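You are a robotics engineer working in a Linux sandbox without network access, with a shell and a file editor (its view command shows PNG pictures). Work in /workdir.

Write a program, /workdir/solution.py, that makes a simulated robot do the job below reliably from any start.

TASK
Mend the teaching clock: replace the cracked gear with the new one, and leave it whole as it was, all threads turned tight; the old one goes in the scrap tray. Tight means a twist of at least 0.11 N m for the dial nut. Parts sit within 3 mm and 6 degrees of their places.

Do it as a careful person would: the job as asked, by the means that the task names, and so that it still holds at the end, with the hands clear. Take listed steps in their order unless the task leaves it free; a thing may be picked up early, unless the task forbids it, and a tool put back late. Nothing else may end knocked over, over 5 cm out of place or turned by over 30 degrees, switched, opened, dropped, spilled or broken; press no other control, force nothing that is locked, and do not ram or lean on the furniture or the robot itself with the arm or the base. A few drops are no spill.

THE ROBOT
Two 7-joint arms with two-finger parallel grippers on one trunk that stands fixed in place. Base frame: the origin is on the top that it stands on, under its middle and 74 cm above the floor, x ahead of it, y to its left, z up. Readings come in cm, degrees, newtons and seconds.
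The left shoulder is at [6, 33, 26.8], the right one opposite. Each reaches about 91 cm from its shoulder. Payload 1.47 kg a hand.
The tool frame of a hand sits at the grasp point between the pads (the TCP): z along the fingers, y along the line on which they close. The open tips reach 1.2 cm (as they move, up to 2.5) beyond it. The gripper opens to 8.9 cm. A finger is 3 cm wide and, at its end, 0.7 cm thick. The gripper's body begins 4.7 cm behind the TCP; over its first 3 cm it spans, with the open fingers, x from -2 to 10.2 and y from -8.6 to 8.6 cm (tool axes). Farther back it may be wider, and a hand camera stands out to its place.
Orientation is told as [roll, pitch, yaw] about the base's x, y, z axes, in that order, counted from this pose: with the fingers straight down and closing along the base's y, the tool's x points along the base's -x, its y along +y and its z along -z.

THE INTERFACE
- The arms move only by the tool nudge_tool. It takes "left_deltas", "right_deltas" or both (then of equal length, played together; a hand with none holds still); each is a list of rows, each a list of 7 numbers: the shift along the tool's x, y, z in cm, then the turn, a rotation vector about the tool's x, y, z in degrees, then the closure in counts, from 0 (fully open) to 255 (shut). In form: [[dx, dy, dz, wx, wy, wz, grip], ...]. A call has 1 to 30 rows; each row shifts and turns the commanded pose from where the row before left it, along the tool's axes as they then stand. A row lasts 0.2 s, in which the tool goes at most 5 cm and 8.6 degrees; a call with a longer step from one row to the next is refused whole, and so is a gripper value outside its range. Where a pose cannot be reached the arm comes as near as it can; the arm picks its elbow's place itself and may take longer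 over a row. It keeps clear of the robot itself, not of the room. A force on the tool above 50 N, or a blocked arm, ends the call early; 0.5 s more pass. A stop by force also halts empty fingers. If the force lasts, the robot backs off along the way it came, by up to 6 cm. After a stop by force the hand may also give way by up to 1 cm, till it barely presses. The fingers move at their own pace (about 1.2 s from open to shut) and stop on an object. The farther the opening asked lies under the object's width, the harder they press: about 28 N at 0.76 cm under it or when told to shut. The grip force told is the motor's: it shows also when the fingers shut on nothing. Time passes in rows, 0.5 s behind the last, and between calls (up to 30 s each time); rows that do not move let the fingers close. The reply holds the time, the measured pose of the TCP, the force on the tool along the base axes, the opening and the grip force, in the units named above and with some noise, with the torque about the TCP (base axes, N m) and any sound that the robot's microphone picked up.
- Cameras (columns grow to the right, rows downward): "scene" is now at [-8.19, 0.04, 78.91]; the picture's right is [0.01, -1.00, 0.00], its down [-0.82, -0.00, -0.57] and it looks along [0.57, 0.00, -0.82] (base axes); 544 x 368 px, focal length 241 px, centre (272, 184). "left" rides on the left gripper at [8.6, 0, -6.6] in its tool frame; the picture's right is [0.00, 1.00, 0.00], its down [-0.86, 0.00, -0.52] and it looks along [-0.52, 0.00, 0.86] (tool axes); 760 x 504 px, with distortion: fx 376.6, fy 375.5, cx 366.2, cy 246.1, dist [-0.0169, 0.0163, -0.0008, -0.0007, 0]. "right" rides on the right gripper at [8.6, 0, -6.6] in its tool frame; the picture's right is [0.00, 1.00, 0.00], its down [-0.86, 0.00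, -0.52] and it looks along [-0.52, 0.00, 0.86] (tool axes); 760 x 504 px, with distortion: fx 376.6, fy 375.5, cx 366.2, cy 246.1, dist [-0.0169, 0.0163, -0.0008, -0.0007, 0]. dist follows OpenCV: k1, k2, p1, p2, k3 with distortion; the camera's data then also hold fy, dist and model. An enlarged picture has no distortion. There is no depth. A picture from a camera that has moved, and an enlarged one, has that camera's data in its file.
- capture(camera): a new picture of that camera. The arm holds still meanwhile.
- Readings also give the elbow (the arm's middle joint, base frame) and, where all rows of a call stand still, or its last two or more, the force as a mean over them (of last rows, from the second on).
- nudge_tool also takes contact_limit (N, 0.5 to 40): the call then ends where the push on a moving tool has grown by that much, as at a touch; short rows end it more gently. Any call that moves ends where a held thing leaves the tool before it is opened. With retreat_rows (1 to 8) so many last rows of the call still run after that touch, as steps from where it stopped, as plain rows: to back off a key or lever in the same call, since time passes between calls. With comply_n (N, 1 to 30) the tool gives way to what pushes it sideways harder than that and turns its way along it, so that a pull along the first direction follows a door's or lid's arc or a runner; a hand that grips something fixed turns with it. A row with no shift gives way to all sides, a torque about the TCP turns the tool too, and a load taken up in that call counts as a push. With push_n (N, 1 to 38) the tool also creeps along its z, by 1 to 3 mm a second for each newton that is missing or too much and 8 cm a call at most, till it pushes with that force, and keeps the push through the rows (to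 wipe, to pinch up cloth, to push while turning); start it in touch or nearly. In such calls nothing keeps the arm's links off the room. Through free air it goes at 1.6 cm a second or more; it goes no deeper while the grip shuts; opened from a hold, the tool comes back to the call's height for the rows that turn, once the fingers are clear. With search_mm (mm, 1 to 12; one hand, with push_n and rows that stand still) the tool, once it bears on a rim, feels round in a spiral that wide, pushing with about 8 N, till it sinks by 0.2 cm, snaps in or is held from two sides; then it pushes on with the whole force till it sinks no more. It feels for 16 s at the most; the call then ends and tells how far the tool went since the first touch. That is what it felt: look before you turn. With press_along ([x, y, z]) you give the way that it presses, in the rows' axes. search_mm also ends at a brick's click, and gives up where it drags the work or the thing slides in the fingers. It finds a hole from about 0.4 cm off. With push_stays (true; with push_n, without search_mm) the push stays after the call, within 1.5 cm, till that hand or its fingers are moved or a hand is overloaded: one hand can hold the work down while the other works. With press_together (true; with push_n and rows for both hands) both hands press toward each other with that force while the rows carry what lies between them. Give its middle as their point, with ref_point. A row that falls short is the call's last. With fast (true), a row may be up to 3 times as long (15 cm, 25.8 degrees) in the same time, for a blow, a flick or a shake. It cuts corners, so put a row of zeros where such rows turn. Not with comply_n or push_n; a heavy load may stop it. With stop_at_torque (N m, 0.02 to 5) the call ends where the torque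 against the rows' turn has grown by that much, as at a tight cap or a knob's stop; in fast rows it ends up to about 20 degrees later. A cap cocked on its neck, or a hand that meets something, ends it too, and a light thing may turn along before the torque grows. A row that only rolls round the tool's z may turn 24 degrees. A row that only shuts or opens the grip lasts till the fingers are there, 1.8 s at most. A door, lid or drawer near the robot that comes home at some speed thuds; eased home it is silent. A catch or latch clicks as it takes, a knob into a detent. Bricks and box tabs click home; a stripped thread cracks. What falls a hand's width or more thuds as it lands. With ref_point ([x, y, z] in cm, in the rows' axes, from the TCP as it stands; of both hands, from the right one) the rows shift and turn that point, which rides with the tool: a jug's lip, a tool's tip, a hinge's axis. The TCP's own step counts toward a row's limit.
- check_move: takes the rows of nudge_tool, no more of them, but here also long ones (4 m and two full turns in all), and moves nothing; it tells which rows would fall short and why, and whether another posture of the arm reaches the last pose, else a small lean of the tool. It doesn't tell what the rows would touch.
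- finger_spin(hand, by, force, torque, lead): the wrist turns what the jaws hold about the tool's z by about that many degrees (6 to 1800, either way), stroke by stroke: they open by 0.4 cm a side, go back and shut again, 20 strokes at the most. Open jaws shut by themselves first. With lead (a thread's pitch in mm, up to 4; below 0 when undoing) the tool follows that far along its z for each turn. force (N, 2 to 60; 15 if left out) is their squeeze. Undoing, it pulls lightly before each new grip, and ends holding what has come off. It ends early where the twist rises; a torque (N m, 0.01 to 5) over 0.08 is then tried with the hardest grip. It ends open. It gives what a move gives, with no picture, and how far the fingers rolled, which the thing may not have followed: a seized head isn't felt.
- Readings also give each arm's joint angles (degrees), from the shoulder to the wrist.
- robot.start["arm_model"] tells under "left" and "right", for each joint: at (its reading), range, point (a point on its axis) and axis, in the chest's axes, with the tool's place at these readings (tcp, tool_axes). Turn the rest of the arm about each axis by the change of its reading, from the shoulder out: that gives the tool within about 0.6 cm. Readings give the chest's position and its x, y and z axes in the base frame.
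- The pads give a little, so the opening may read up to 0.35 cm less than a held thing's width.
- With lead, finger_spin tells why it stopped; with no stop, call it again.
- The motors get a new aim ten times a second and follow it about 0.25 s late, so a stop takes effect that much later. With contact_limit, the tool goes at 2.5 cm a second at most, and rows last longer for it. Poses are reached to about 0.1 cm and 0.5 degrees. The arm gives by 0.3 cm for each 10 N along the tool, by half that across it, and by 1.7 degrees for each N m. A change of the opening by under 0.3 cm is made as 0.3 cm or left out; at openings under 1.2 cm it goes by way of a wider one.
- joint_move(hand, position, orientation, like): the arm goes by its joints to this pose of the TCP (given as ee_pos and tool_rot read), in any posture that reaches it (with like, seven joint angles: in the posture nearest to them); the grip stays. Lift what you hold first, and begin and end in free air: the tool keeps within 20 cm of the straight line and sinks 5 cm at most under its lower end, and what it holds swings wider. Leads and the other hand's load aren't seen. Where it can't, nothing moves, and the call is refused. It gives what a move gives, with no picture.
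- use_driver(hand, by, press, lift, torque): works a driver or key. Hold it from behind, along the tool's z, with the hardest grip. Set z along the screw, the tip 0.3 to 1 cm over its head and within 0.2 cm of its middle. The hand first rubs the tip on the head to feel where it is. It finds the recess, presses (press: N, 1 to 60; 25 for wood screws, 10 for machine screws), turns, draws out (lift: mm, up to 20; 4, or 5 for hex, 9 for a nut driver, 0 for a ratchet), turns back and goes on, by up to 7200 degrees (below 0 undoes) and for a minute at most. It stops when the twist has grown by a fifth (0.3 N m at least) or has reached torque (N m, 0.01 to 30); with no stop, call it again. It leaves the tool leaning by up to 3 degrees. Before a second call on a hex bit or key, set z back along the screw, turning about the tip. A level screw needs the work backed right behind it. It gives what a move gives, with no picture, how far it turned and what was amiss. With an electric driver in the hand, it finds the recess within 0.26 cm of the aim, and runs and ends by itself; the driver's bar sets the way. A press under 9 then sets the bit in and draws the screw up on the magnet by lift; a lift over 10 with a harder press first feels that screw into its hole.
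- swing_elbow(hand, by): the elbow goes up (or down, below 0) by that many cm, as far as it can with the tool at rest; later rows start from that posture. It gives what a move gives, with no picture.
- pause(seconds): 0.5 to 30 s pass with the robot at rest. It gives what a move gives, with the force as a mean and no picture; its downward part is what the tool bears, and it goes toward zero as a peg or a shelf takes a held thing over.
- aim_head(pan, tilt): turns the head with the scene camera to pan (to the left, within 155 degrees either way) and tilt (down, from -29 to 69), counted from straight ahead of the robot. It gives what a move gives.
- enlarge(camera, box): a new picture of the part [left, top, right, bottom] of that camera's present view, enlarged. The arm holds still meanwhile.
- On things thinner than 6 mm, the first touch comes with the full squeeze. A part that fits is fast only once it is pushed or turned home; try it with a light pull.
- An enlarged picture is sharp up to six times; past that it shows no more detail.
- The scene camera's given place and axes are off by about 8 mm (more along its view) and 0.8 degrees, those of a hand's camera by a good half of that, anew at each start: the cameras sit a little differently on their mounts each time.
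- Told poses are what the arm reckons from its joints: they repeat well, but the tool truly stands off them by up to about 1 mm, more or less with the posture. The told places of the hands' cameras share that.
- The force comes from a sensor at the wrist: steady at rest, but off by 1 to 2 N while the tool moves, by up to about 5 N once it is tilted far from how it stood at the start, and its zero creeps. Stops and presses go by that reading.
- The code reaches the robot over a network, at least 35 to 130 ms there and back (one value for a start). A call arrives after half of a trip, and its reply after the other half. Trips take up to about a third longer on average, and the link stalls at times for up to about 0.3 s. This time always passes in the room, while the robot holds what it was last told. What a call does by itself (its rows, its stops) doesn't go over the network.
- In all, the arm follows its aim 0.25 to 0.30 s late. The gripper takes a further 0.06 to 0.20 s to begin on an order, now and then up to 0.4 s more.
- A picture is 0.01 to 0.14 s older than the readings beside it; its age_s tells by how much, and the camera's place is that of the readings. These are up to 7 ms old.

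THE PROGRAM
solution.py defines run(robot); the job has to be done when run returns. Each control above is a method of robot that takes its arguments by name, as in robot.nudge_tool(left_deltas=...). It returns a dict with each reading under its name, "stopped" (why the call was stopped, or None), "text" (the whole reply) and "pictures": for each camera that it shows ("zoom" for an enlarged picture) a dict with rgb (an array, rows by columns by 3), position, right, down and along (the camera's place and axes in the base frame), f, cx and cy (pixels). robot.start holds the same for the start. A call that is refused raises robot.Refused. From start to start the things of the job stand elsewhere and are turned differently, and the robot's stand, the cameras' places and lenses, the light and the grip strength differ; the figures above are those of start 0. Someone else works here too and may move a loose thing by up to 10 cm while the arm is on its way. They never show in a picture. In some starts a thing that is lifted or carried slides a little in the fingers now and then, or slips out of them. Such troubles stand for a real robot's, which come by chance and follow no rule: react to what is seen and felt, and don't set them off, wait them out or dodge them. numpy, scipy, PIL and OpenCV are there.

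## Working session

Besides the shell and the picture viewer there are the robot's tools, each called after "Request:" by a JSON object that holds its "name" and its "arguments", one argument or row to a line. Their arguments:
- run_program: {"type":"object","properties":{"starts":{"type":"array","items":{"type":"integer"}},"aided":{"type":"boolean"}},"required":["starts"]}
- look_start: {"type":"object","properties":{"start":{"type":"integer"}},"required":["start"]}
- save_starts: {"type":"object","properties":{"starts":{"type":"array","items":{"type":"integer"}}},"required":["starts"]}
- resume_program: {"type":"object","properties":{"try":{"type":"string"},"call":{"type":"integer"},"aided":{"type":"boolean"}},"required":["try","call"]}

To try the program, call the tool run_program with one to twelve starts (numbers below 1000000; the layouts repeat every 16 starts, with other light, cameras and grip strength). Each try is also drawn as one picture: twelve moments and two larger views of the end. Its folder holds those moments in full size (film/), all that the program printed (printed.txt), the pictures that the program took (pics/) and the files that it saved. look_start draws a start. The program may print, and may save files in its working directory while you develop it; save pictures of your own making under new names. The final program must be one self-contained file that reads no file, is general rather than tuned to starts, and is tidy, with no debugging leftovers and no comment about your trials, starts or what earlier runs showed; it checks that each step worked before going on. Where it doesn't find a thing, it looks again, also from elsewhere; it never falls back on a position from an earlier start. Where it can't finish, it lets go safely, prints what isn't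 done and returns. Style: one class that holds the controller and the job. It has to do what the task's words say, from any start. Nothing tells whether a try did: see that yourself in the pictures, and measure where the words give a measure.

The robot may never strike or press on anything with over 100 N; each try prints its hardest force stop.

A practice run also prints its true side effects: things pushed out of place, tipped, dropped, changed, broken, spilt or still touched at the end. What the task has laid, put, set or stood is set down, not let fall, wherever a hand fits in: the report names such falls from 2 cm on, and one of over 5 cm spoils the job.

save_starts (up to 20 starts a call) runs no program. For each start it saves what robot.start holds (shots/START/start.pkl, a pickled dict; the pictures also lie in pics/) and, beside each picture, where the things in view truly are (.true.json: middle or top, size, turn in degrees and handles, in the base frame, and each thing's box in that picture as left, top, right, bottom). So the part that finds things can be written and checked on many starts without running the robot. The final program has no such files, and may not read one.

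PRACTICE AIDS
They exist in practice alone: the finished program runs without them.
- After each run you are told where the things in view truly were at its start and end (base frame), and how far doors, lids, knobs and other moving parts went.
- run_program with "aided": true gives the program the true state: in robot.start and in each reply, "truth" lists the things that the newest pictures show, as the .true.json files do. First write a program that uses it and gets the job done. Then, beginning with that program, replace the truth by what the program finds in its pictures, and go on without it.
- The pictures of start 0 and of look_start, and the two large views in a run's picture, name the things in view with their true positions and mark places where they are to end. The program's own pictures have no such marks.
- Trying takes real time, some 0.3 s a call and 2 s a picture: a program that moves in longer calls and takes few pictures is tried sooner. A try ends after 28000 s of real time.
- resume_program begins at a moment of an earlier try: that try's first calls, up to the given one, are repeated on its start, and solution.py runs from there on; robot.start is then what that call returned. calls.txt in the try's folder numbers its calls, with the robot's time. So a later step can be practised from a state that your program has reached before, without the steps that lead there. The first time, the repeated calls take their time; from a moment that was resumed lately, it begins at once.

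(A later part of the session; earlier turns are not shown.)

```bash
cd /workdir; sed -n 420,820p src/d_motion.py
```

```text
        """Pushes a part that lies too close to something into the open."""
        (position, axes), obstacles, ways = self.poses[name], self.obstacles(name), []
        middle = np.r_[position[:2], self.lowest(name, (position, axes)) + 0.3]
        walls = obstacles[obstacles[:, 3] > middle[2]]
        for angle in range(0, 360, 15):
            way = self.turn(UP * angle)[:, 0]
            track = middle + np.arange(5.0)[:, None] * way
            room = (np.linalg.norm(track[:, None, :2] - walls[:, :2], axis=2) - walls[:, 2]).min(1)
            clear = room.min() > min(room[0], PARTS[name].discs[0][0] + 0.3) - 0.15
            if clear and (not PARTS[name].pointer or way @ axes[:, 0] > -0.3):
                ways.append((10 * (self.floor(track[-1]) < self.floor(middle)) - min(room[-1], 5), way))
        return self.shove(name, middle, PARTS[name].discs[0][0], ways, 6)

    def close_on(self, name, grasp):
        """Goes down around the part and shuts the jaws; tells whether they hold it."""
        pose, width = self.holding_pose(self.poses[name], grasp.hold), grasp.grip.width
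        self.settle((pose[0] - pose[1][:, 2] * (HOVER - 0.4), pose[1]), 0.12)
        self.move(pose, 0.4, contact_limit=5)
        if np.linalg.norm(self.tool()[0] - pose[0]) < 0.4 and abs(self.jaws(0) - width) < min(0.35, 0.7 * width):
            position, axes = self.tool()
            x, _, z = (self.poses[name][0] - position) @ axes
            self.held, self.taken, self.hold = name, grasp.grip, (np.array([x, grasp.hold[0][1], z]), grasp.hold[1])
            self.balked.clear()
            return True
        self.balked.append(pose)
        self.let_go(grasp.opening)
        return False

    def let_go(self, opening=None, back=HOVER):
        opening = opening or self.reading("opening") + 1.3
        self.held = None
        self.jaws(opening)
        self.shift(-back * self.tool()[1][:, 2], 1.5)

    def lift(self):
        """Draws the held part straight up, off its pin if it sits on one."""
        name = self.held
        clear = self.tool()[0][2] + (PARTS[name].pin - PARTS[name].seat[2] + 0.4 if name in self.stack else 1.2)
        for _ in range(5):
            if not self.shift(UP * max(clear - self.tool()[0][2], 0.1), 0.4, contact_limit=7):
                break
        else:
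            self.let_go()
            raise Slipped(f"the {name} does not come free")
        if name in self.stack:
            self.stack.remove(name)
            self.misfits.discard(name)
        self.rise()

    def take(self, name, goal):
        """Picks a part up so that it is held upright."""
        for _ in range(8):
            if self.close_on(name, self.approach(name, goal)):
                self.lift()
                if self.taken.roll and not self.taken.makeshift:
                    self.turn_over()
                if self.taken is PARTS[name].grips[0]:
                    return
                self.park()
        raise Trouble(f"the {name} could not be gripped")

    def offer(self):
        """Leans the hand so that the held part's flat end points up toward the other arm."""
        if not PARTS[self.held].pointer:
            self.hold = self.hold[0], self.hold[1] @ self.turn(UP * self.bearing(-self.hold[1][0]))
        x, y, _ = self.in_clock(np.array([48.0, 0, 0]))
        spot = self.on_clock(x, min(y, 0), 16.5)
        heading = self.bearing((self.shoulder(self.other_hand()) - spot) * [1, 2.5, 0])
        position, axes = self.holding_pose((spot, self.facing(heading) @ self.turn([0, 55, 0])), self.hold)
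        self.travel((position + UP * 2, self.facing(self.bearing(axes[:, 1]) + 90)))
        self.move((position, axes))
        self.check_hold()

    def pinch(self, pose):
        """Brings the fingers around a flat end that is held out; tells whether they shut on it."""
        position, axes = pose
        self.swing_to((position - axes[:, 2] * 6 + UP * 15, axes))
        self.aim_jaws(2.6)
        self.move((position - axes[:, 2] * 5, axes))
        self.settle((position - axes[:, 2] * 4, axes), 0.12)
        return not self.move(pose, 0.4, contact_limit=5) and self.jaws(0) < 0.8

    def take_back(self, name):
        grasp = self.grasp(PARTS[name].grips[0], 180 * (self.hold[1][0, 0] < 0))
        self.aim_jaws(grasp.opening)
        for _ in range(3):
            position, axes = self.holding_pose(self.poses[name], grasp.hold)
            self.move((position - axes[:, 2] * 3, axes))
            self.poses[name], match = self.look_for(name, self.look(), self.poses[name], [0.2, 0.2, 0.2, 2, 2, 2])
            if match > 0.45 and self.close_on(name, grasp):
                return
        self.shift(-self.tool()[1][:, 2] * 8)
        with self.helper():
            self.shift(UP * (4 - self.tool()[0][2]), 0.4, contact_limit=3)
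        raise Slipped(f"the {name} could not be taken back")

    def turn_over(self):
        """Rights the held part: the other hand takes it by its flat end, rolls it over and hands it back."""
        name, (x, z) = self.held, PARTS[self.held].handle
        if self.leaflet_way:
            raise Trouble(f"no hand is free to turn the {name} over")
        axes = np.array([[0, 0, -1], [1, 0, 0], [0, -1, 0]])
        hold = -np.array([x + TIP, 0, z]) @ axes, axes.T
        self.offer()
        pose = self.holding_pose(self.held_pose(), hold)
        with self.helper():
            home = self.tool(), self.reading("joint angles")
        try:
            with self.helper():
                taken = self.pinch(pose)
            if taken:
                self.strays.add(name)
                self.let_go(back=6)
                with self.helper():
                    self.stroke(-180, 15)
                    position, axes = self.tool()
                self.poses[name] = position + axes @ hold[0], axes @ hold[1]
                self.take_back(name)
                self.strays.discard(name)
        finally:
            with self.helper():
                self.let_go(2.6, back=6)
                self.rise(40)
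                self.swing_to(*home)
        position, axes = self.tool()
        self.move((position + UP * 2, self.facing(self.bearing(axes[:, 1]) + 90)))

    def held_pose(self):
        position, axes = self.tool()
        return position + axes @ self.hold[0], axes @ self.hold[1]

    def check_hold(self):
        """Measures how the part sits in the fingers now; gives the view."""
        name, view = self.held, self.look()
        pose, (position, axes) = self.held_pose(), self.tool()
        close = self.look_closely(view, self.hand, pose[0], max(PARTS[name].discs[0][0], 2.2))
        shapes = [self.silhouette(picture, name, pose[0]) for picture in (view, close)]
        best = pose, 0.0
        for slide, turn in ((0, 0), (0, 8), (0, -8), (0.7, 0), (0.4, 16), (0.4, -16)):
            start = pose[0] + axes[:, 2] * slide, self.turn(pose[1][:, 2] * turn * bool(PARTS[name].pointer)) @ pose[1]
            best = max(best, self.fit(name, shapes, start, [0.2, 0.08, 0.3, 1.5, 5, 8], axes), key=lambda found: found[1])
            if best[1] > 0.9:
                break
        (place, turn), match = best
        if not PARTS[name].pointer:
            turn = turn @ self.turn(UP * self.bearing(pose[1][:, 0] @ turn))
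        if match > 0.65:
            self.hold = (place - position) @ axes, axes.T @ turn
        return view, match > 0.65

    def lower(self, goal):
        """Sets the held part down at the goal; tells whether it came to rest there."""
        position, axes = self.holding_pose(goal, self.hold)
        self.move((np.r_[position[:2], self.tool()[0][2]], axes))
        self.move((position + UP * 3.2, axes))
        if not self.move((position + UP * 0.7, axes), 0.4, contact_limit=5):
            ground = self.lowest(self.held, goal)
            tips = position[2] + axes[2] @ [0, 0, self.finger_tip(self.reading("opening"))] - abs(axes[2, :2]) @ [1.5, 2]
            self.move((position - UP * min(0.6, tips - ground - 0.17), axes), 0.12, contact_limit=3)
        if self.held_pose()[0][2] > goal[0][2] + 1.1:
            self.rise()
            return False
        name, self.poses[self.held] = self.held, (np.r_[self.held_pose()[0][:2], goal[0][2]], goal[1])
        self.let_go()
        pose, match = self.look_for(name, self.look(), self.poses[name], LYING)
        if match < 0.7:
            self.strays.add(name)
        else:
            self.poses[name] = pose
        return True

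    def free_place(self, name, taken=()):
        """A pose on the bare board, close to the dial, with room for the part and the fingers."""
        part, axes = PARTS[name], self.seat(name)[1]
        points, room = self.bare
        room = room.copy()
        for x, y, radius, _ in [*self.obstacles(name), *[(*place[:2], 1.5, 0) for place in taken]]:
            room = np.minimum(room, np.hypot(points[..., 0] - x, points[..., 1] - y) - radius)
        lack = np.maximum(4.6 - room, 0)
        for x in np.arange(3, part.pointer[3] + 1, 1.0) if part.pointer else ():
            columns, rows = np.round(self.turn(UP * part.turn)[:2, 0] * x / 0.2).astype(int)
            lack = np.maximum(lack, 1.8 - np.roll(room, (-rows, -columns), (0, 1)))
        local, reach = self.in_clock(points), np.linalg.norm((points - self.shoulder())[..., :2], axis=-1)
        cost = (20 * lack + np.hypot(local[..., 0], local[..., 1]) + 2 * np.maximum(local[..., 1] - 2, 0)
                + 5 * abs(reach - np.clip(reach, 30, self.span - 2)))
        return points[np.unravel_index(cost.argmin(), cost.shape)], axes

    def park(self):
        """Lays the held part on the bare board."""
        taken = []
        for _ in range(4):
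            position, axes = self.free_place(self.held, taken)
            axes = axes @ self.turn([self.taken.roll, 0, 0])
            position = position + UP * (BOARD_Z - self.lowest(self.held, (position, axes)))
            axes = self.reachable_turn(position, axes)
            self.travel(self.above((position, axes)))
            self.check_hold()
            if self.lower((position, axes)):
                return
            taken.append(position)
        raise Trouble(f"there is no room to put the {self.held} down")

    def reachable_turn(self, position, axes):
        """The part's axes, turned no more than the wrist needs to put it there; a round part stays as it is."""
        if not PARTS[self.held].pointer:
            axes = self.turn(UP * (self.bearing(self.held_pose()[1][:, 0]) - self.bearing(axes[:, 0]))) @ axes
        obstacles = self.obstacles(self.held)

        def cost(turn):
            pose = self.holding_pose((position, self.turn(UP * turn) @ axes), self.hold)
            return abs(turn) + 999 * (not self.reaches(pose)) + 100 * self.crowding(pose, 3.5, obstacles)

        return self.turn(UP * min(range(-180, 180, 10), key=cost)) @ axes

    def scrap(self):
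        """Lays the held gear in the tray."""
        for height in (TRAVEL_Z, 24, 24):
            self.travel(self.above((self.tray, self.reachable_turn(self.tray, np.eye(3))), height))
            tray = self.find_tray([self.check_hold()[0]])
            if tray is None:
                continue
            self.tray = tray
            if self.lower((tray, self.reachable_turn(tray, np.eye(3)))):
                offset = self.in_clock(self.poses[OLD_GEAR][0]) - self.in_clock(tray)
                self.scrapped = OLD_GEAR not in self.strays and np.hypot(*offset[:2]) < 2
                return
        raise Trouble("the cracked gear could not be laid in the tray")

    # ------------------------------------------------------------------ work on the clock

    def inspect(self, name, view):
        """Pose of a part that ought to sit on its pin."""
        position, axes = self.seat(name)
        axes = self.turn(UP * self.bearing(self.poses[name][1][:, 0])) if PARTS[name].pointer else axes
        axes = axes @ self.turn([0, 4 * (name == MINUTE), 0])
        best = self.look_for(name, view, (position, axes), SEATED, covered=True)
        if best[1] < 0.7:
            for pose in [(position + UP * height, axes) for height in (0.8, 1.6)] + [self.poses[name]]:
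                found = self.look_for(name, view, pose, SEATED, covered=True)
                best = found if found[1] > best[1] + 0.05 else best
        return best

    def check_clock(self):
        """Looks at the parts on the clock and notes those that do not sit right."""
        view = self.look()
        self.follow_dial(view)
        for name in self.stack:
            (position, axes), match = self.inspect(name, view)
            place = self.seat(name)[0]
            if match > 0.5:
                self.poses[name] = position, axes
            if name == self.stack[-1] and (match < 0.5 or abs(position[2] - place[2]) > 0.27) or abs(self.askew(name)) > 5:
                self.misfits.add(name)

    def askew(self, name):
        """By how much a hand on the clock points off its place."""
        turn = self.bearing(self.poses[name][1][:, 0]) - self.bearing(self.seat(name)[1][:, 0])
        return self.wrap(turn) if PARTS[name].pointer else 0

    def true_up(self, name):
        """Turns the hand that was just put on until it points right."""
        for _ in range(4):
            if abs(self.askew(name)) < 2.2 or not self.close_on(name, self.approach(name, self.seat(name))):
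                return
            position, axes = self.held_pose()
            self.move(self.holding_pose((position, self.turn(-UP * self.askew(name)) @ axes), self.hold))
            self.let_go()
            self.misfits.discard(name)
            self.check_clock()

    def line_up(self, goal):
        """Brings the held part's bore right over its pin; tells whether the hold allows it."""
        name = self.held
        for _ in range(3):
            view, seen = self.check_hold()
            self.follow_dial(view)
            position = np.r_[self.seat(name)[0][:2], PARTS[name].pin + 0.25]
            pose = self.holding_pose((position, goal), self.hold)
            if not seen or not self.reaches(pose) or self.tilt(-pose[1][:, 2]) > 25:
                return False
            near = np.linalg.norm(pose[0] - self.tool()[0]) < 0.4
            if near:
                self.settle(pose, 0.04)
                break
            self.settle((np.r_[pose[0][:2], max(pose[0][2], self.tool()[0][2] - 0.3)], pose[1]), 0.2)
            self.move(pose)
        return True

    def slide_on(self, name):
        """Slides the held gear or hand down its pin onto its seat."""
        part, (place, upright) = PARTS[name], self.seat(name)
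        position, axes = self.holding_pose((place, upright), self.hold)
        if not self.reaches((position, axes)):
            return False
        self.travel((np.r_[position[:2], TRAVEL_Z], axes))
        on_pin = False
        for attempt in range(7):
            if not on_pin and not self.line_up(upright):
                return False
            self.shift(UP * (place[2] - 0.3 - self.held_pose()[0][2]), 0.16, contact_limit=4)
            if self.held_pose()[0][2] < place[2] + 0.25:
                return True
            if attempt > 0:
                self.play([np.zeros(6)] * 3, push_n=7, search_mm=3)
            on_pin = self.held_pose()[0][2] < part.pin - 0.45
            if not on_pin:
                self.shift(UP * 0.45)
        return False

    def regrip_nut(self, roll, height):
        """Opens the fingers, rolls the wrist back and grips the nut anew, the tips at that height."""
        self.held = None
        self.jaws(4.0)
        self.stroke(roll - self.roll_of(self.tool()))
        self.move(self.rolled(self.on_clock(0, 0, height + TIP), roll))
        if abs(self.jaws(0) - PARTS[NUT].grips[0].width) > 0.35:
            raise Slipped("the nut is not on the arbor")

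    def nut_is_free(self):
        """Pulls lightly at the gripped nut."""
        start = self.tool()[0][2]
        for needed in (0.1, 0.28):
            self.play([[0, 0, -0.11, 0, 0, 0]] * 2)
            if self.tool()[0][2] - start < needed:
                return False
        return True

    def unscrew(self):
        """Turns the nut off the arbor and lifts it."""
        self.aim_jaws(4.0)
        self.travel(self.rolled(self.on_clock(0, 0, TRAVEL_Z), -WRIST_RANGE))
        view = self.look()
        self.follow_dial(view)
        (position, _), match = self.inspect(NUT, view)
        if match < 0.6:
            raise Trouble("the nut is not to be seen on the arbor")
        bottom = max(position[2], PARTS[NUT].seat[2])
        pose = self.rolled(self.on_clock(0, 0, bottom + 0.2 + TIP), -WRIST_RANGE)
        self.settle((pose[0] + UP * 2.6, pose[1]), 0.12)
        self.move(pose, 0.4, contact_limit=6)
        self.twist, rise = 0.0, PITCH * 2 * WRIST_RANGE / 360
        for _ in range(14):
            self.regrip_nut(-WRIST_RANGE, min(bottom, 7.95) + 0.15)
            self.stroke(2 * WRIST_RANGE, rise=rise)
            bottom += rise
            if self.nut_is_free():
                self.held, self.taken = NUT, PARTS[NUT].grips[0]
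                self.hold = self.grasp(self.taken, 0).hold
                return self.lift()
        raise Trouble("the nut does not come off")

    def screw_on(self):
        """Starts the held nut on the arbor and turns it down until it bears."""
        place, axes = self.rolled(self.seat(NUT)[0], WRIST_RANGE)
        heading = self.bearing(axes[:, 1]) - self.bearing(self.holding_pose((place, np.eye(3)), self.hold)[1][:, 1])
        upright = self.turn(UP * heading)
        position, axes = self.holding_pose((place, upright), self.hold)
        if self.tilt(-axes[:, 2]) > 6:
            return False
        self.travel((np.r_[position[:2], TRAVEL_Z], axes))
        for attempt in range(4):
            if not self.line_up(upright) or self.tilt(-self.tool()[1][:, 2]) > 6:
                return False
            self.shift(-UP * 1.0, 0.1, contact_limit=4)
            if attempt == 3:
                self.play([np.zeros(6)] * 3, push_n=6, search_mm=2)
            if self.held_pose()[0][2] < PARTS[NUT].pin - 0.1 or attempt == 3:
                break
            self.shift(UP * 0.35)
        self.shift(-UP * 0.1)
        self.stack.append(NUT)
        self.poses[NUT] = self.seat(NUT)
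        self.held, sink = None, PITCH * 2 * WRIST_RANGE / 360
        for count in range(14):
            bears = self.stroke(-WRIST_RANGE - self.roll_of(self.tool()), 23 if count < 6 else 10, -sink, stop_at_torque=0.07)
            if bears and self.tighten():
                return True
            self.regrip_nut(WRIST_RANGE, 7.5)
        return True

    def twist_reading(self):
        self.play([np.zeros(6)] * 2)
        return self.reading("moment")[2]

    def tighten(self):
        """Turns the nut on in small steps, reading the twist; tells whether it took any."""
        self.jaws(4.0)
        self.stroke(60 - self.roll_of(self.tool()))
        self.move(self.rolled(self.on_clock(0, 0, 7.4 + TIP), 60))
        zero = self.twist_reading()
        self.jaws(0)
        self.twist = 0.0
        for step in range(60):
            self.play([[0, 0, 0, 0, 0, 3 if self.twist < 0.08 else 1], np.zeros(6), np.zeros(6)])
            self.twist = self.reading("moment")[2] - zero
            if self.twist > TIGHTEN_TO or step > 30 and self.twist < 0.05:
                break
        return self.twist > TIGHT + 0.02
```

```bash
cd /workdir; cat dev/n42.py; cat dev/kin.py; cat dev/xleaf3.py; cat dev/sm.sh; cat src/z_dev.py
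```

```text
from n0 import *
exec(open('kin.py').read())
from itertools import product
UP=S.UP
for run,k,dial in (('026_start9',2,(54.3,2.6,46)),('026_start11',5,(46,-5.5,40))):
    m=V(run); P=m.fallen_leaflet([m.v(k+i) for i in range(3)]); m.dial=np.array(dial,float)
    m.hand='right'; self=m; leaflet=P
    print('shoulders',m.in_clock(m.shoulder('left')).round(),m.in_clock(m.shoulder('right')).round(), 'base', m.in_clock(np.zeros(3)).round())
    K=Kin(m.robot.start['arm_model'][m.hand],np.array(m.robot.start['chest position']))
    print(m.in_clock(m.panel_points(P))[[0,12,-1,-13]].round())
    g=m.leaflet_grips(P)[0]
    (position, axes), shoulder = g, self.shoulder()
    panel, wrist = self.panel_points(leaflet) - position, position - 26 * axes[:, 2]
    other_arm = np.linspace(self.shoulder(self.other_hand()), self.on_clock(0, 0, 0), 6)
    ch=[]
    for swing, radius, twist in product(range(-120, 121, 10), range(26, 64, 4), range(-100, 101, 10)):
            turn = self.turn(UP * (swing + twist))
            place = shoulder + radius * self.turn(UP * (self.bearing(wrist - shoulder) + swing))[:, 0]
            place = np.r_[(place + turn @ (position - wrist))[:2], position[2] + 13]
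            points = np.r_[place + panel @ turn.T, [place + turn @ (wrist - position)]]
            gaps = np.linalg.norm(points[:, None, :2] - np.r_[[shoulder, (0, 0, 0)], other_arm][:, :2], axis=2).min(0)
            lack = max(11 - self.off_board(points), 18 - gaps[:2].min(), 28 - gaps[2:].min(), 0)
            far = np.linalg.norm(points[:, :2] - self.dial[:2], axis=1).max()
            pc=m.in_clock(points)
            if lack<1 and pc[:,0].max()<45 and far<85 and pc[:,1].max()<20: ch.append((-pc[:,1].min(),far,swing,radius,twist,pc[[0,12,-2,-14,-1],:2].round().tolist(),(place,turn@axes)))
    ch.sort(key=lambda c:c[0]+0.1*abs(c[4]))
    for c in ch[:8]: print('%.0f %.0f'%c[:2],c[2:6],K.ik(*c[6])[0].round(), '%.3f'%K.ik(*c[6])[1])
class Kin:
    def __init__(s,m,chest):
        s.at=np.array(m['at']); s.rng=np.array(m['range']); s.pt=np.array(m['point'])+chest; s.ax=np.array(m['axis']); s.ax/=np.linalg.norm(s.ax,axis=1)[:,None]
        s.tcp=np.array(m['tcp'])+chest; s.R=np.array(m['tool_axes']).T
    def fk(s,q):
        R=np.eye(3);t=np.zeros(3);P=[];A=[]
        for i in range(7):
            p=R@s.pt[i]+t;a=R@s.ax[i];P.append(p);A.append(a)
            Q=Rot.from_rotvec(a*np.radians(q[i]-s.at[i])).as_matrix()
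            R=Q@R;t=Q@(t-p)+p
        return R@s.tcp+t,R@s.R,np.array(P),np.array(A)
    def ik(s,p,R):
        best=None
        for q1 in (-60,0,60):
          for q7 in (-100,0,100):
            q=np.array([q1,10,0,90,0,80,q7],float);free=[0,1,3,4,5,6]
            for it in range(60):
                x,Rx,P,A=s.fk(q)
                e=np.r_[p-x,20*Rot.from_matrix(R@Rx.T).as_rotvec()]
                if np.linalg.norm(e)<.01:break
                J=np.vstack([np.cross(A,x-P).T,20*A.T])[:,free]
                d=np.degrees(np.linalg.solve(J.T@J+np.eye(6)*1,J.T@e))
                q[free]+=d*min(1,25/np.abs(d).max()); q=np.clip(q,s.rng[:,0]+2,s.rng[:,1]-2)
            c=np.linalg.norm(e)*100+abs(q[4])+abs(q[6])*.1
            if best is None or c<best[0]: best=(c,q.copy(),np.linalg.norm(e))
        return best[1],best[2]
_ref = {}
def _leaf(m, tag):
    st = m.state; r = m.robot.capture(camera="scene")
    t = [t for t in r.get("truth", []) if t["name"] == "leaflet"]
    if not t: _say("LEAF", tag, " unseen"); return
    t = t[0]; p, R = m.tool(); c = np.array(t["centre"])
    if tag == "grip": _ref.update(c=(c - p) @ R, yaw=t["yaw"], R=R)
    if "c" in _ref:
        dy = m.bearing((R @ _ref["R"].T)[:, 0])
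        _say("LEAF ", tag, " ", t["centre"], " ", t["yaw"], " ", t["tilt"], " ", t["foot_top_z"], " in tool ", np.round((c - p) @ R, 1), " dyaw %.0f" % m.wrap(t["yaw"] - _ref["yaw"] - dy), " gf ", m.reading("grip_force"), " M ", m.reading("moment"))
_mv, _sw, _jw = ClockMender.move, ClockMender.swing_to, ClockMender.jaws
def _on(m): return m.hand == "right" and m.grip["right"] == 255
def mv(m, *a, **k):
    r = _mv(m, *a, **k)
    if m.hand == "right" and _ref: _leaf(m, "move")
    return r
def sw(m, *a, **k):
    r = _sw(m, *a, **k)
    if _on(m): _leaf(m, "swing")
    return r
def jw(m, o):
    r = _jw(m, o)
    if m.hand == "right": _leaf(m, "grip" if o == 0 else "jaws")
    return r
ClockMender.move, ClockMender.swing_to, ClockMender.jaws = mv, sw, jw
ClockMender.survey = lambda m: None
def dev_main(robot):
    m = ClockMender(robot)
    try:
        m.get_ready()
    except (Trouble, robot.Refused) as t:
        print("trouble", t)
    m.return_leaflet()
#!/bin/bash
# summary of a run's logs
for d in /workdir/runs/$1_start*; do f=$d/log.txt
echo "$(basename $d): $(grep -c '> .*search(' $f) search, $(grep -c '> .*turn_over' $f) flip, $(grep -c '> .*tip_over' $f) tip, $(grep -c 'sear=' $f) spiral, $(grep '^> ' $f | sed 's/.*#[0-9]* //; s/put_away/-/; s/put_on/+/; s/ hand//; s/dial //; s/ gear//; s/[()]//g' | tail -n +4 | tr '\n' ' ') $(grep -o 'twist .*' $f | tr '\n' ' ') $(grep wall $f)"
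grep '^! \|Traceback' $f | cut -c1-150; done


# ---- development tracing (not part of the final program)
import pickle as _pickle, time as _time, traceback as _tb, functools as _ft
_LOG = open("log.txt", "w"); _STATES = {}; _VIEWS = []; _DEPTH = [0]; _N = [0]
def _fmt(m, x):
    if isinstance(x, tuple) and len(x) == 2 and isinstance(x[1], np.ndarray) and x[1].shape == (3, 3) and np.linalg.norm(x[0]) < 6: return "hold" + str(np.round(x[0], 2)) + str(np.round(Rotation.from_matrix(x[1]).as_euler("xyz", degrees=True)))
    if isinstance(x, tuple) and len(x) == 2 and isinstance(x[1], np.ndarray) and x[1].shape == (3, 3):
        if m.dial is None: return str(np.round(x[0], 2))
        e = Rotation.from_matrix(m.turn(-UP * m.dial[2]) @ x[1]).as_euler("xyz", degrees=True)
        return "<%.2f %.2f %.2f|%.1f %.1f %.1f>" % (*m.in_clock(x[0]), *e)
    if isinstance(x, (tuple, list)): return "(" + ",".join(_fmt(m, y) for y in x[:4]) + ")"
    if isinstance(x, np.ndarray): return str(np.round(x, 2)) if x.size < 7 else "arr"
    if isinstance(x, (float, np.floating)): return "%.2f" % x
    if isinstance(x, SimpleNamespace) and hasattr(x, "grip"): return "grasp(r%d w%.1f %s c%.0f o%.1f %s)" % (x.grip.roll, x.grip.width, x.grip.spot, x.cost, x.opening, _fmt(m, x.hold))
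    if isinstance(x, SimpleNamespace): return "v%s" % getattr(x, "n", "")
    return str(x)
def _say(*a): print(" " * _DEPTH[0], *a, sep="", file=_LOG, flush=True)
def _trace(name, big):
    f = getattr(ClockMender, name)
    @_ft.wraps(f)
    def g(m, *a, **k):
        head = "%s(%s)" % (name, ",".join(_fmt(m, x) for x in a))
        if name in ("put_away", "put_on", "note_loss"): _STATES[_N[0]] = _pickle.dumps({a: b for a, b in m.__dict__.items() if a not in ("robot", "state", "taken") and not callable(b)})
        if big: _say("> t=%.0f #%d " % (m.state["t"], _N[0]), head); _DEPTH[0] += 1
        try: r = f(m, *a, **k)
        except Exception as e:
            if big: _DEPTH[0] -= 1
            _say("! ", name, " ", repr(e)); raise
        if big: _DEPTH[0] -= 1
        extra = ""
        if name == "check_hold": extra = " hold %s %s at %s" % (np.round(m.hold[0], 2), np.round(Rotation.from_matrix(m.hold[1] @ np.diag([1., -1, -1])).as_rotvec(degrees=True), 1), _fmt(m, m.held_pose()))
        if name in ("follow_dial", "calibrate"): extra = " dial %s" % np.round(m.dial, 2) + (" mount %s" % np.round(m.mount, 2) if name == "calibrate" else "")
        if name == "tighten": extra = " twist %.3f" % m.twist
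        if name == "check_clock": extra = " misfits %s" % m.misfits
        if r is not None or extra: _say("= ", name if big else head, " ", _fmt(m, r), extra)
        return r
    setattr(ClockMender, name, g)
for _n in "clear_leaflet grip_leaflet carry_leaflet return_leaflet find_clock choose_arm survey search locate approach close_on lift lower park scrap check_clock line_up slide_on unscrew screw_on tighten put_away put_on note_loss note_block withdraw turn_over tip_over push_clear true_up offer pinch take_back".split():
    if hasattr(ClockMender, _n): _trace(_n, True)
for _n in "fallen_leaflet holding_place calibrate find_tray follow_dial look_for any_pose check_hold free_place nut_is_free".split(): _trace(_n, False)
_call = ClockMender.call
def _traced_call(m, control, **k):
    _N[0] += 1
    r = _call(m, control, **k); h = m.hand
    if control not in ("capture", "enlarge", "check_move"):
        rows = k.get(h + "_deltas", []); opts = {a: b for a, b in k.items() if "deltas" not in a and a not in ("position", "orientation", "like", "hand")}
        snd = r["text"].split("sound")[-1][:60].replace("\n", " ") if "sound" in r["text"] else ""
        _say(". #%d t=%.1f n%d %s %s roll %.0f F%s Mz %.2f op %.2f q%s %s %s" % (_N[0], r["t"], len(rows), "".join("%s=%s" % (a[:4], b) for a, b in opts.items()), _fmt(m, m.tool()), m.roll_of(m.tool()),
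             m.reading("wrist_force"), m.reading("moment")[2], m.reading("opening"), h[0] + ",".join("%.0f" % q for q in m.reading("joint angles")), ("STOP " + r["stopped"].split("): ")[-1][:38]) if r["stopped"] else "", snd))
    return r
ClockMender.call = _traced_call
_view_of = ClockMender.view_of
def _traced_view(m, picture, on_hand):
    v = _view_of(m, picture, on_hand); v.n = len(_VIEWS)
    _VIEWS.append(dict(picture=picture, on_hand=on_hand, tool=v.tool, opening=v.opening, dial=m.dial, mount=m.mount, white=m.white, held=m.held, hold=m.hold, truth=m.state.get("truth"), call=_N[0], hand=m.hand))
    return v
ClockMender.view_of = _traced_view
def run(robot):
    t0 = _time.time()
    try: (globals().get("dev_main") or (lambda r: ClockMender(r).mend()))(robot)
    except Exception: _say(_tb.format_exc()); print(_tb.format_exc()[-600:])
    _say("wall %.0f" % (_time.time() - t0)); _pickle.dump(_VIEWS, open("log.pkl", "wb")); _pickle.dump(_STATES, open("states.pkl", "wb"))
```

```bash
cd /workdir; ls runs | tail -20; ls runs/033_start73 runs/033_start73/film; grep -n "LEAF\|holding\|carry\|swing\|^ *\. #" runs/033_start73/log.txt | cut -c1-230 | tail -70
```

```text
031_start80
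031_start81
031_start82
031_start83
031_start84
031_start85
031_start86
031_start87
031_start88
031_start89
031_start90
031_start91
032_start57
032_start73
032_start89
032_start9
033_start57
033_start73
033_start89
033_start91
runs/033_start73:
calls.txt
film
film.png
log.pkl
log.txt
pics
printed.txt
solution.py
states.pkl

runs/033_start73/film:
00_0s.png
01_23s.png
02_32s.png
03_44s.png
04_50s.png
05_56s.png
06_63s.png
07_73s.png
08_79s.png
09_87s.png
10_90s.png
11_94s.png
2: . #2 t=1.4 n3  <-27.65 1.21 42.00|-179.9 -0.1 133.5> roll 150 F[-0.1, 0.1, 0.0] Mz 0.00 op 8.87 qr59,-25,-20,108,-9,96,-141  
3: . #3 t=3.5 n6  <-30.31 -21.01 46.07|-180.0 -0.1 133.4> roll -180 F[-0.1, -0.3, -0.2] Mz 0.00 op 8.87 qr79,-6,-73,80,-6,102,-176  
5: . #4 t=4.9 n4  <3.44 24.08 36.00|179.9 0.0 133.4> roll -163 F[0.1, 0.0, -0.2] Mz -0.01 op 8.87 ql71,-32,-39,116,-20,89,-143  
6: . #5 t=8.2 n0  <5.96 14.56 41.99|180.0 -34.4 -77.3> roll -11 F[-0.5, 0.5, -0.4] Mz -0.02 op 8.87 ql20,-28,-3,126,8,49,-17  
7: . #6 t=9.0 n1  <5.96 14.58 41.96|-179.8 -35.1 -77.5> roll -11 F[-0.5, 0.5, -0.3] Mz -0.02 op 8.87 ql20,-29,-3,127,8,48,-17  
8: . #8 t=10.4 n3  <-2.76 12.72 42.08|179.7 -34.8 -77.6> roll -0 F[-0.2, 1.3, -0.5] Mz -0.10 op 8.87 ql21,-31,7,128,7,48,-5  
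9: . #10 t=11.9 n4  <-11.54 10.69 41.97|-179.8 -35.0 -77.8> roll 11 F[-0.3, 0.5, -0.3] Mz -0.03 op 8.87 ql22,-30,18,126,5,48,7  
11: . #12 t=14.9 n1  <-11.54 10.69 41.95|-179.8 -35.0 -77.8> roll 11 F[-0.1, 0.4, -0.5] Mz -0.04 op 8.87 ql22,-30,18,126,5,48,7  
12: . #13 t=17.5 n9  <22.76 29.37 46.06|-179.9 -35.0 -77.8> roll -40 F[-0.3, 0.7, -0.2] Mz -0.05 op 8.87 ql21,-28,-31,114,9,64,-43  
14:  . #14 t=23.0 n0  <5.66 12.98 31.56|95.5 -30.6 43.4> roll -38 F[-2.1, 0.0, -2.1] Mz 0.00 op 8.87 qr123,52,-81,108,-66,24,66  
15:  . #15 t=24.7 n1  <5.63 12.99 31.53|95.5 -30.6 43.4> roll -38 F[-2.3, -0.1, -2.4] Mz 0.01 op 4.08 qr123,52,-81,108,-66,24,66  
16:  . #16 t=31.8 n16 cont=6 <5.64 13.03 15.54|95.4 -30.7 43.9> roll -37 F[-2.5, -0.2, -2.0] Mz 0.02 op 4.08 qr113,60,-62,106,-80,32,91  
17:  . #17 t=36.0 n18 cont=5 <10.73 8.12 15.03|95.2 -31.1 43.7> roll -34 F[-2.6, -0.2, -2.1] Mz 0.02 op 4.08 qr101,65,-61,96,-81,28,91  
18:  . #18 t=37.9 n1  <10.74 7.99 15.36|94.7 -30.7 43.8> roll -35 F[-3.4, -2.0, 2.1] Mz -0.02 op 0.31 qr101,65,-61,96,-81,28,91  
19:  LEAF grip [76.4, 14.6, 10.2] -174.0 91 [-0.2, 20.6] in tool [-4.5 -1.7 19.5] dyaw 0 gf 25.1 M [-0.16, -0.35, -0.02]
21: > t=38 #18 carry_leaflet(<10.74 7.99 28.36|94.7 -30.7 43.8>)
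22:  . #19 t=43.8 n13 cont=10 <10.68 7.94 28.01|95.6 -31.0 43.7> roll -33 F[-2.9, -0.2, -4.8] Mz 0.01 op 0.31 qr104,50,-66,98,-81,27,76  
23:  LEAF move [76.2, 14.8, 22.2] -173.0 92 [11.1, 33.4] in tool [-4.6 -2.1 19.4] dyaw 1 gf 25.9 M [0.0, 0.3, 0.01]
24: = holding_place(<22.08 -7.41 11.61|-148.8 2.1 -39.3>) <-9.82 -36.70 28.36|94.7 -30.7 63.8>
25: > t=44 #19 carry_leaflet(<-9.82 -36.70 28.36|94.7 -30.7 63.8>)
26:  . #20 t=49.9 n13 cont=10 <5.53 -3.11 28.13|95.2 -31.2 48.4> roll -20 F[-2.6, 0.2, -4.3] Mz -0.06 op 0.31 qr103,46,-75,108,-124,19,114  
27:  LEAF move [80.9, 5.0, 22.5] -168.0 92 [11.4, 33.5] in tool [-4.5 -2.1 19.4] dyaw 1 gf 25.5 M [-0.04, 0.38, -0.06]
28:  . #21 t=55.7 n13 cont=10 <0.43 -14.35 28.23|95.0 -30.7 53.7> roll -4 F[-2.2, 0.3, -4.5] Mz -0.11 op 0.31 qr90,30,-68,117,-162,31,134  
29:  LEAF move [85.6, -4.8, 22.6] -163.0 91 [11.7, 33.6] in tool [-4.6 -2.1 19.5] dyaw 1 gf 26.0 M [-0.05, 0.34, -0.11]
30:  . #22 t=62.9 n13 cont=10 <-4.68 -25.67 28.26|95.0 -31.0 58.9> roll 12 F[-2.1, 0.8, -4.5] Mz -0.20 op 0.31 qr-61,59,83,117,-175,34,58  
31:  LEAF move [90.1, -14.5, 22.5] -158.0 91 [11.5, 33.5] in tool [-4.7 -2.2 19.5] dyaw 1 gf 25.3 M [-0.07, 0.32, -0.2]
32:  . #23 t=68.8 n13 cont=10 <-9.77 -36.72 28.32|94.4 -30.4 64.1> roll 26 F[-1.9, 0.9, -4.6] Mz -0.23 op 0.31 qr-66,79,87,98,-174,9,35  
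33:  LEAF move [94.4, -24.1, 22.8] -153.0 91 [12.1, 33.5] in tool [-4.6 -2.2 19.6] dyaw 1 gf 25.7 M [-0.09, 0.3, -0.23]
36: . #24 t=69.7 n1  <22.71 29.32 46.06|-179.8 -35.0 -77.8> roll -40 F[-0.2, 0.5, -0.5] Mz -0.04 op 8.87 ql21,-29,-31,114,9,64,-43  
37: . #25 t=70.5 n1  <22.80 29.28 46.04|-179.8 -35.0 -77.8> roll -40 F[-0.4, 0.5, -0.3] Mz -0.03 op 8.87 ql21,-28,-31,113,9,64,-43  
38: . #26 t=72.6 n0  <-4.75 -25.66 28.28|95.1 -30.9 58.8> roll 12 F[-2.2, 0.5, -4.6] Mz -0.14 op 0.31 qr-61,58,83,117,-175,34,59  
39: LEAF swing [90.0, -14.6, 22.5] -158.0 91 [11.5, 33.6] in tool [-4.7 -2.2 19.5] dyaw 1 gf 25.5 M [-0.07, 0.31, -0.14]
40: . #27 t=77.7 n0  <0.50 -14.32 28.26|95.1 -30.8 53.7> roll -4 F[-2.2, 0.3, -4.4] Mz -0.10 op 0.31 qr85,25,-62,117,-161,32,128  
41: LEAF swing [85.2, -7.7, 20.9] -171.0 91 [8.4, 33.5] in tool [-8.  -2.2 18.6] dyaw -7 gf 25.1 M [0.02, 0.36, -0.1]
42: . #28 t=79.3 n0  <5.55 -3.07 28.19|95.1 -31.2 48.5> roll -20 F[-2.5, 0.0, -4.6] Mz -0.01 op 0.31 qr101,40,-71,109,-124,23,110  
43: LEAF swing [80.1, 2.0, 20.8] -177.0 91 [8.1, 33.5] in tool [-8.  -2.2 18.4] dyaw -8 gf 25.5 M [0.05, 0.35, -0.01]
44: . #29 t=81.2 n0  <10.64 7.94 28.01|95.6 -30.9 44.0> roll -33 F[-2.1, 0.1, -4.7] Mz -0.03 op 0.31 qr103,48,-64,98,-83,28,77  
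45: LEAF swing [75.3, 11.9, 20.6] 179.0 91 [7.8, 33.3] in tool [-7.9 -2.1 18.4] dyaw -8 gf 25.3 M [0.07, 0.34, -0.03]
46: . #30 t=86.9 n22 cont=6 <10.94 8.07 17.64|92.7 -30.6 44.6> roll -38 F[-2.6, 0.2, -2.3] Mz 0.12 op 0.27 qr101,62,-60,96,-84,31,90 STOP the force on the tool changed by as mu 
47: LEAF move [75.7, 11.8, 11.3] 178.0 90 [-0.2, 22.8] in tool [-7.9 -1.8 18.5] dyaw -8 gf 25.6 M [0.08, -0.25, 0.12]
48: . #31 t=88.8 n16 cont=6 <10.90 8.10 17.36|92.2 -29.9 45.1> roll -38 F[-2.7, -0.4, -2.2] Mz -0.12 op 0.27 qr101,62,-60,96,-84,32,90 STOP the force on the tool changed by as mu 
49: LEAF move [75.7, 11.8, 11.3] 178.0 90 [0.0, 22.5] in tool [-7.8 -1.8 18.5] dyaw -8 gf 26.1 M [-0.01, -0.06, -0.12]
50: . #32 t=90.3 n1  <10.90 8.10 17.41|92.8 -30.1 44.8> roll -37 F[-2.6, 0.2, -1.9] Mz -0.03 op 4.01 qr101,62,-60,96,-84,31,90  
51: LEAF jaws [77.2, 9.2, 9.1] -175.0 96 [-2.8, 20.9] in tool [-11.2  -2.2  20. ] dyaw -1 gf 0.1 M [0.07, -0.14, -0.03]
52: . #33 t=92.0 n5  <5.80 12.91 17.70|92.8 -30.0 44.9> roll -41 F[-2.2, -0.1, -2.0] Mz 0.01 op 4.01 qr112,56,-60,106,-83,37,90  
53: LEAF move [77.2, 9.2, 9.1] -175.0 96 [-2.8, 20.9] in tool [-11.2  -2.2  27. ] dyaw -1 gf 0.1 M [0.08, -0.17, 0.01]
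54: . #34 t=93.9 n5  <5.79 12.91 31.97|92.9 -30.1 44.8> roll -41 F[-2.5, 0.3, -2.0] Mz -0.05 op 4.01 qr118,40,-69,107,-82,37,72  
55: LEAF move [77.2, 9.2, 9.1] -175.0 96 [-2.8, 20.9] in tool [-18.3 -14.5  27.6] dyaw -1 gf 0.0 M [0.08, -0.16, -0.05]
```

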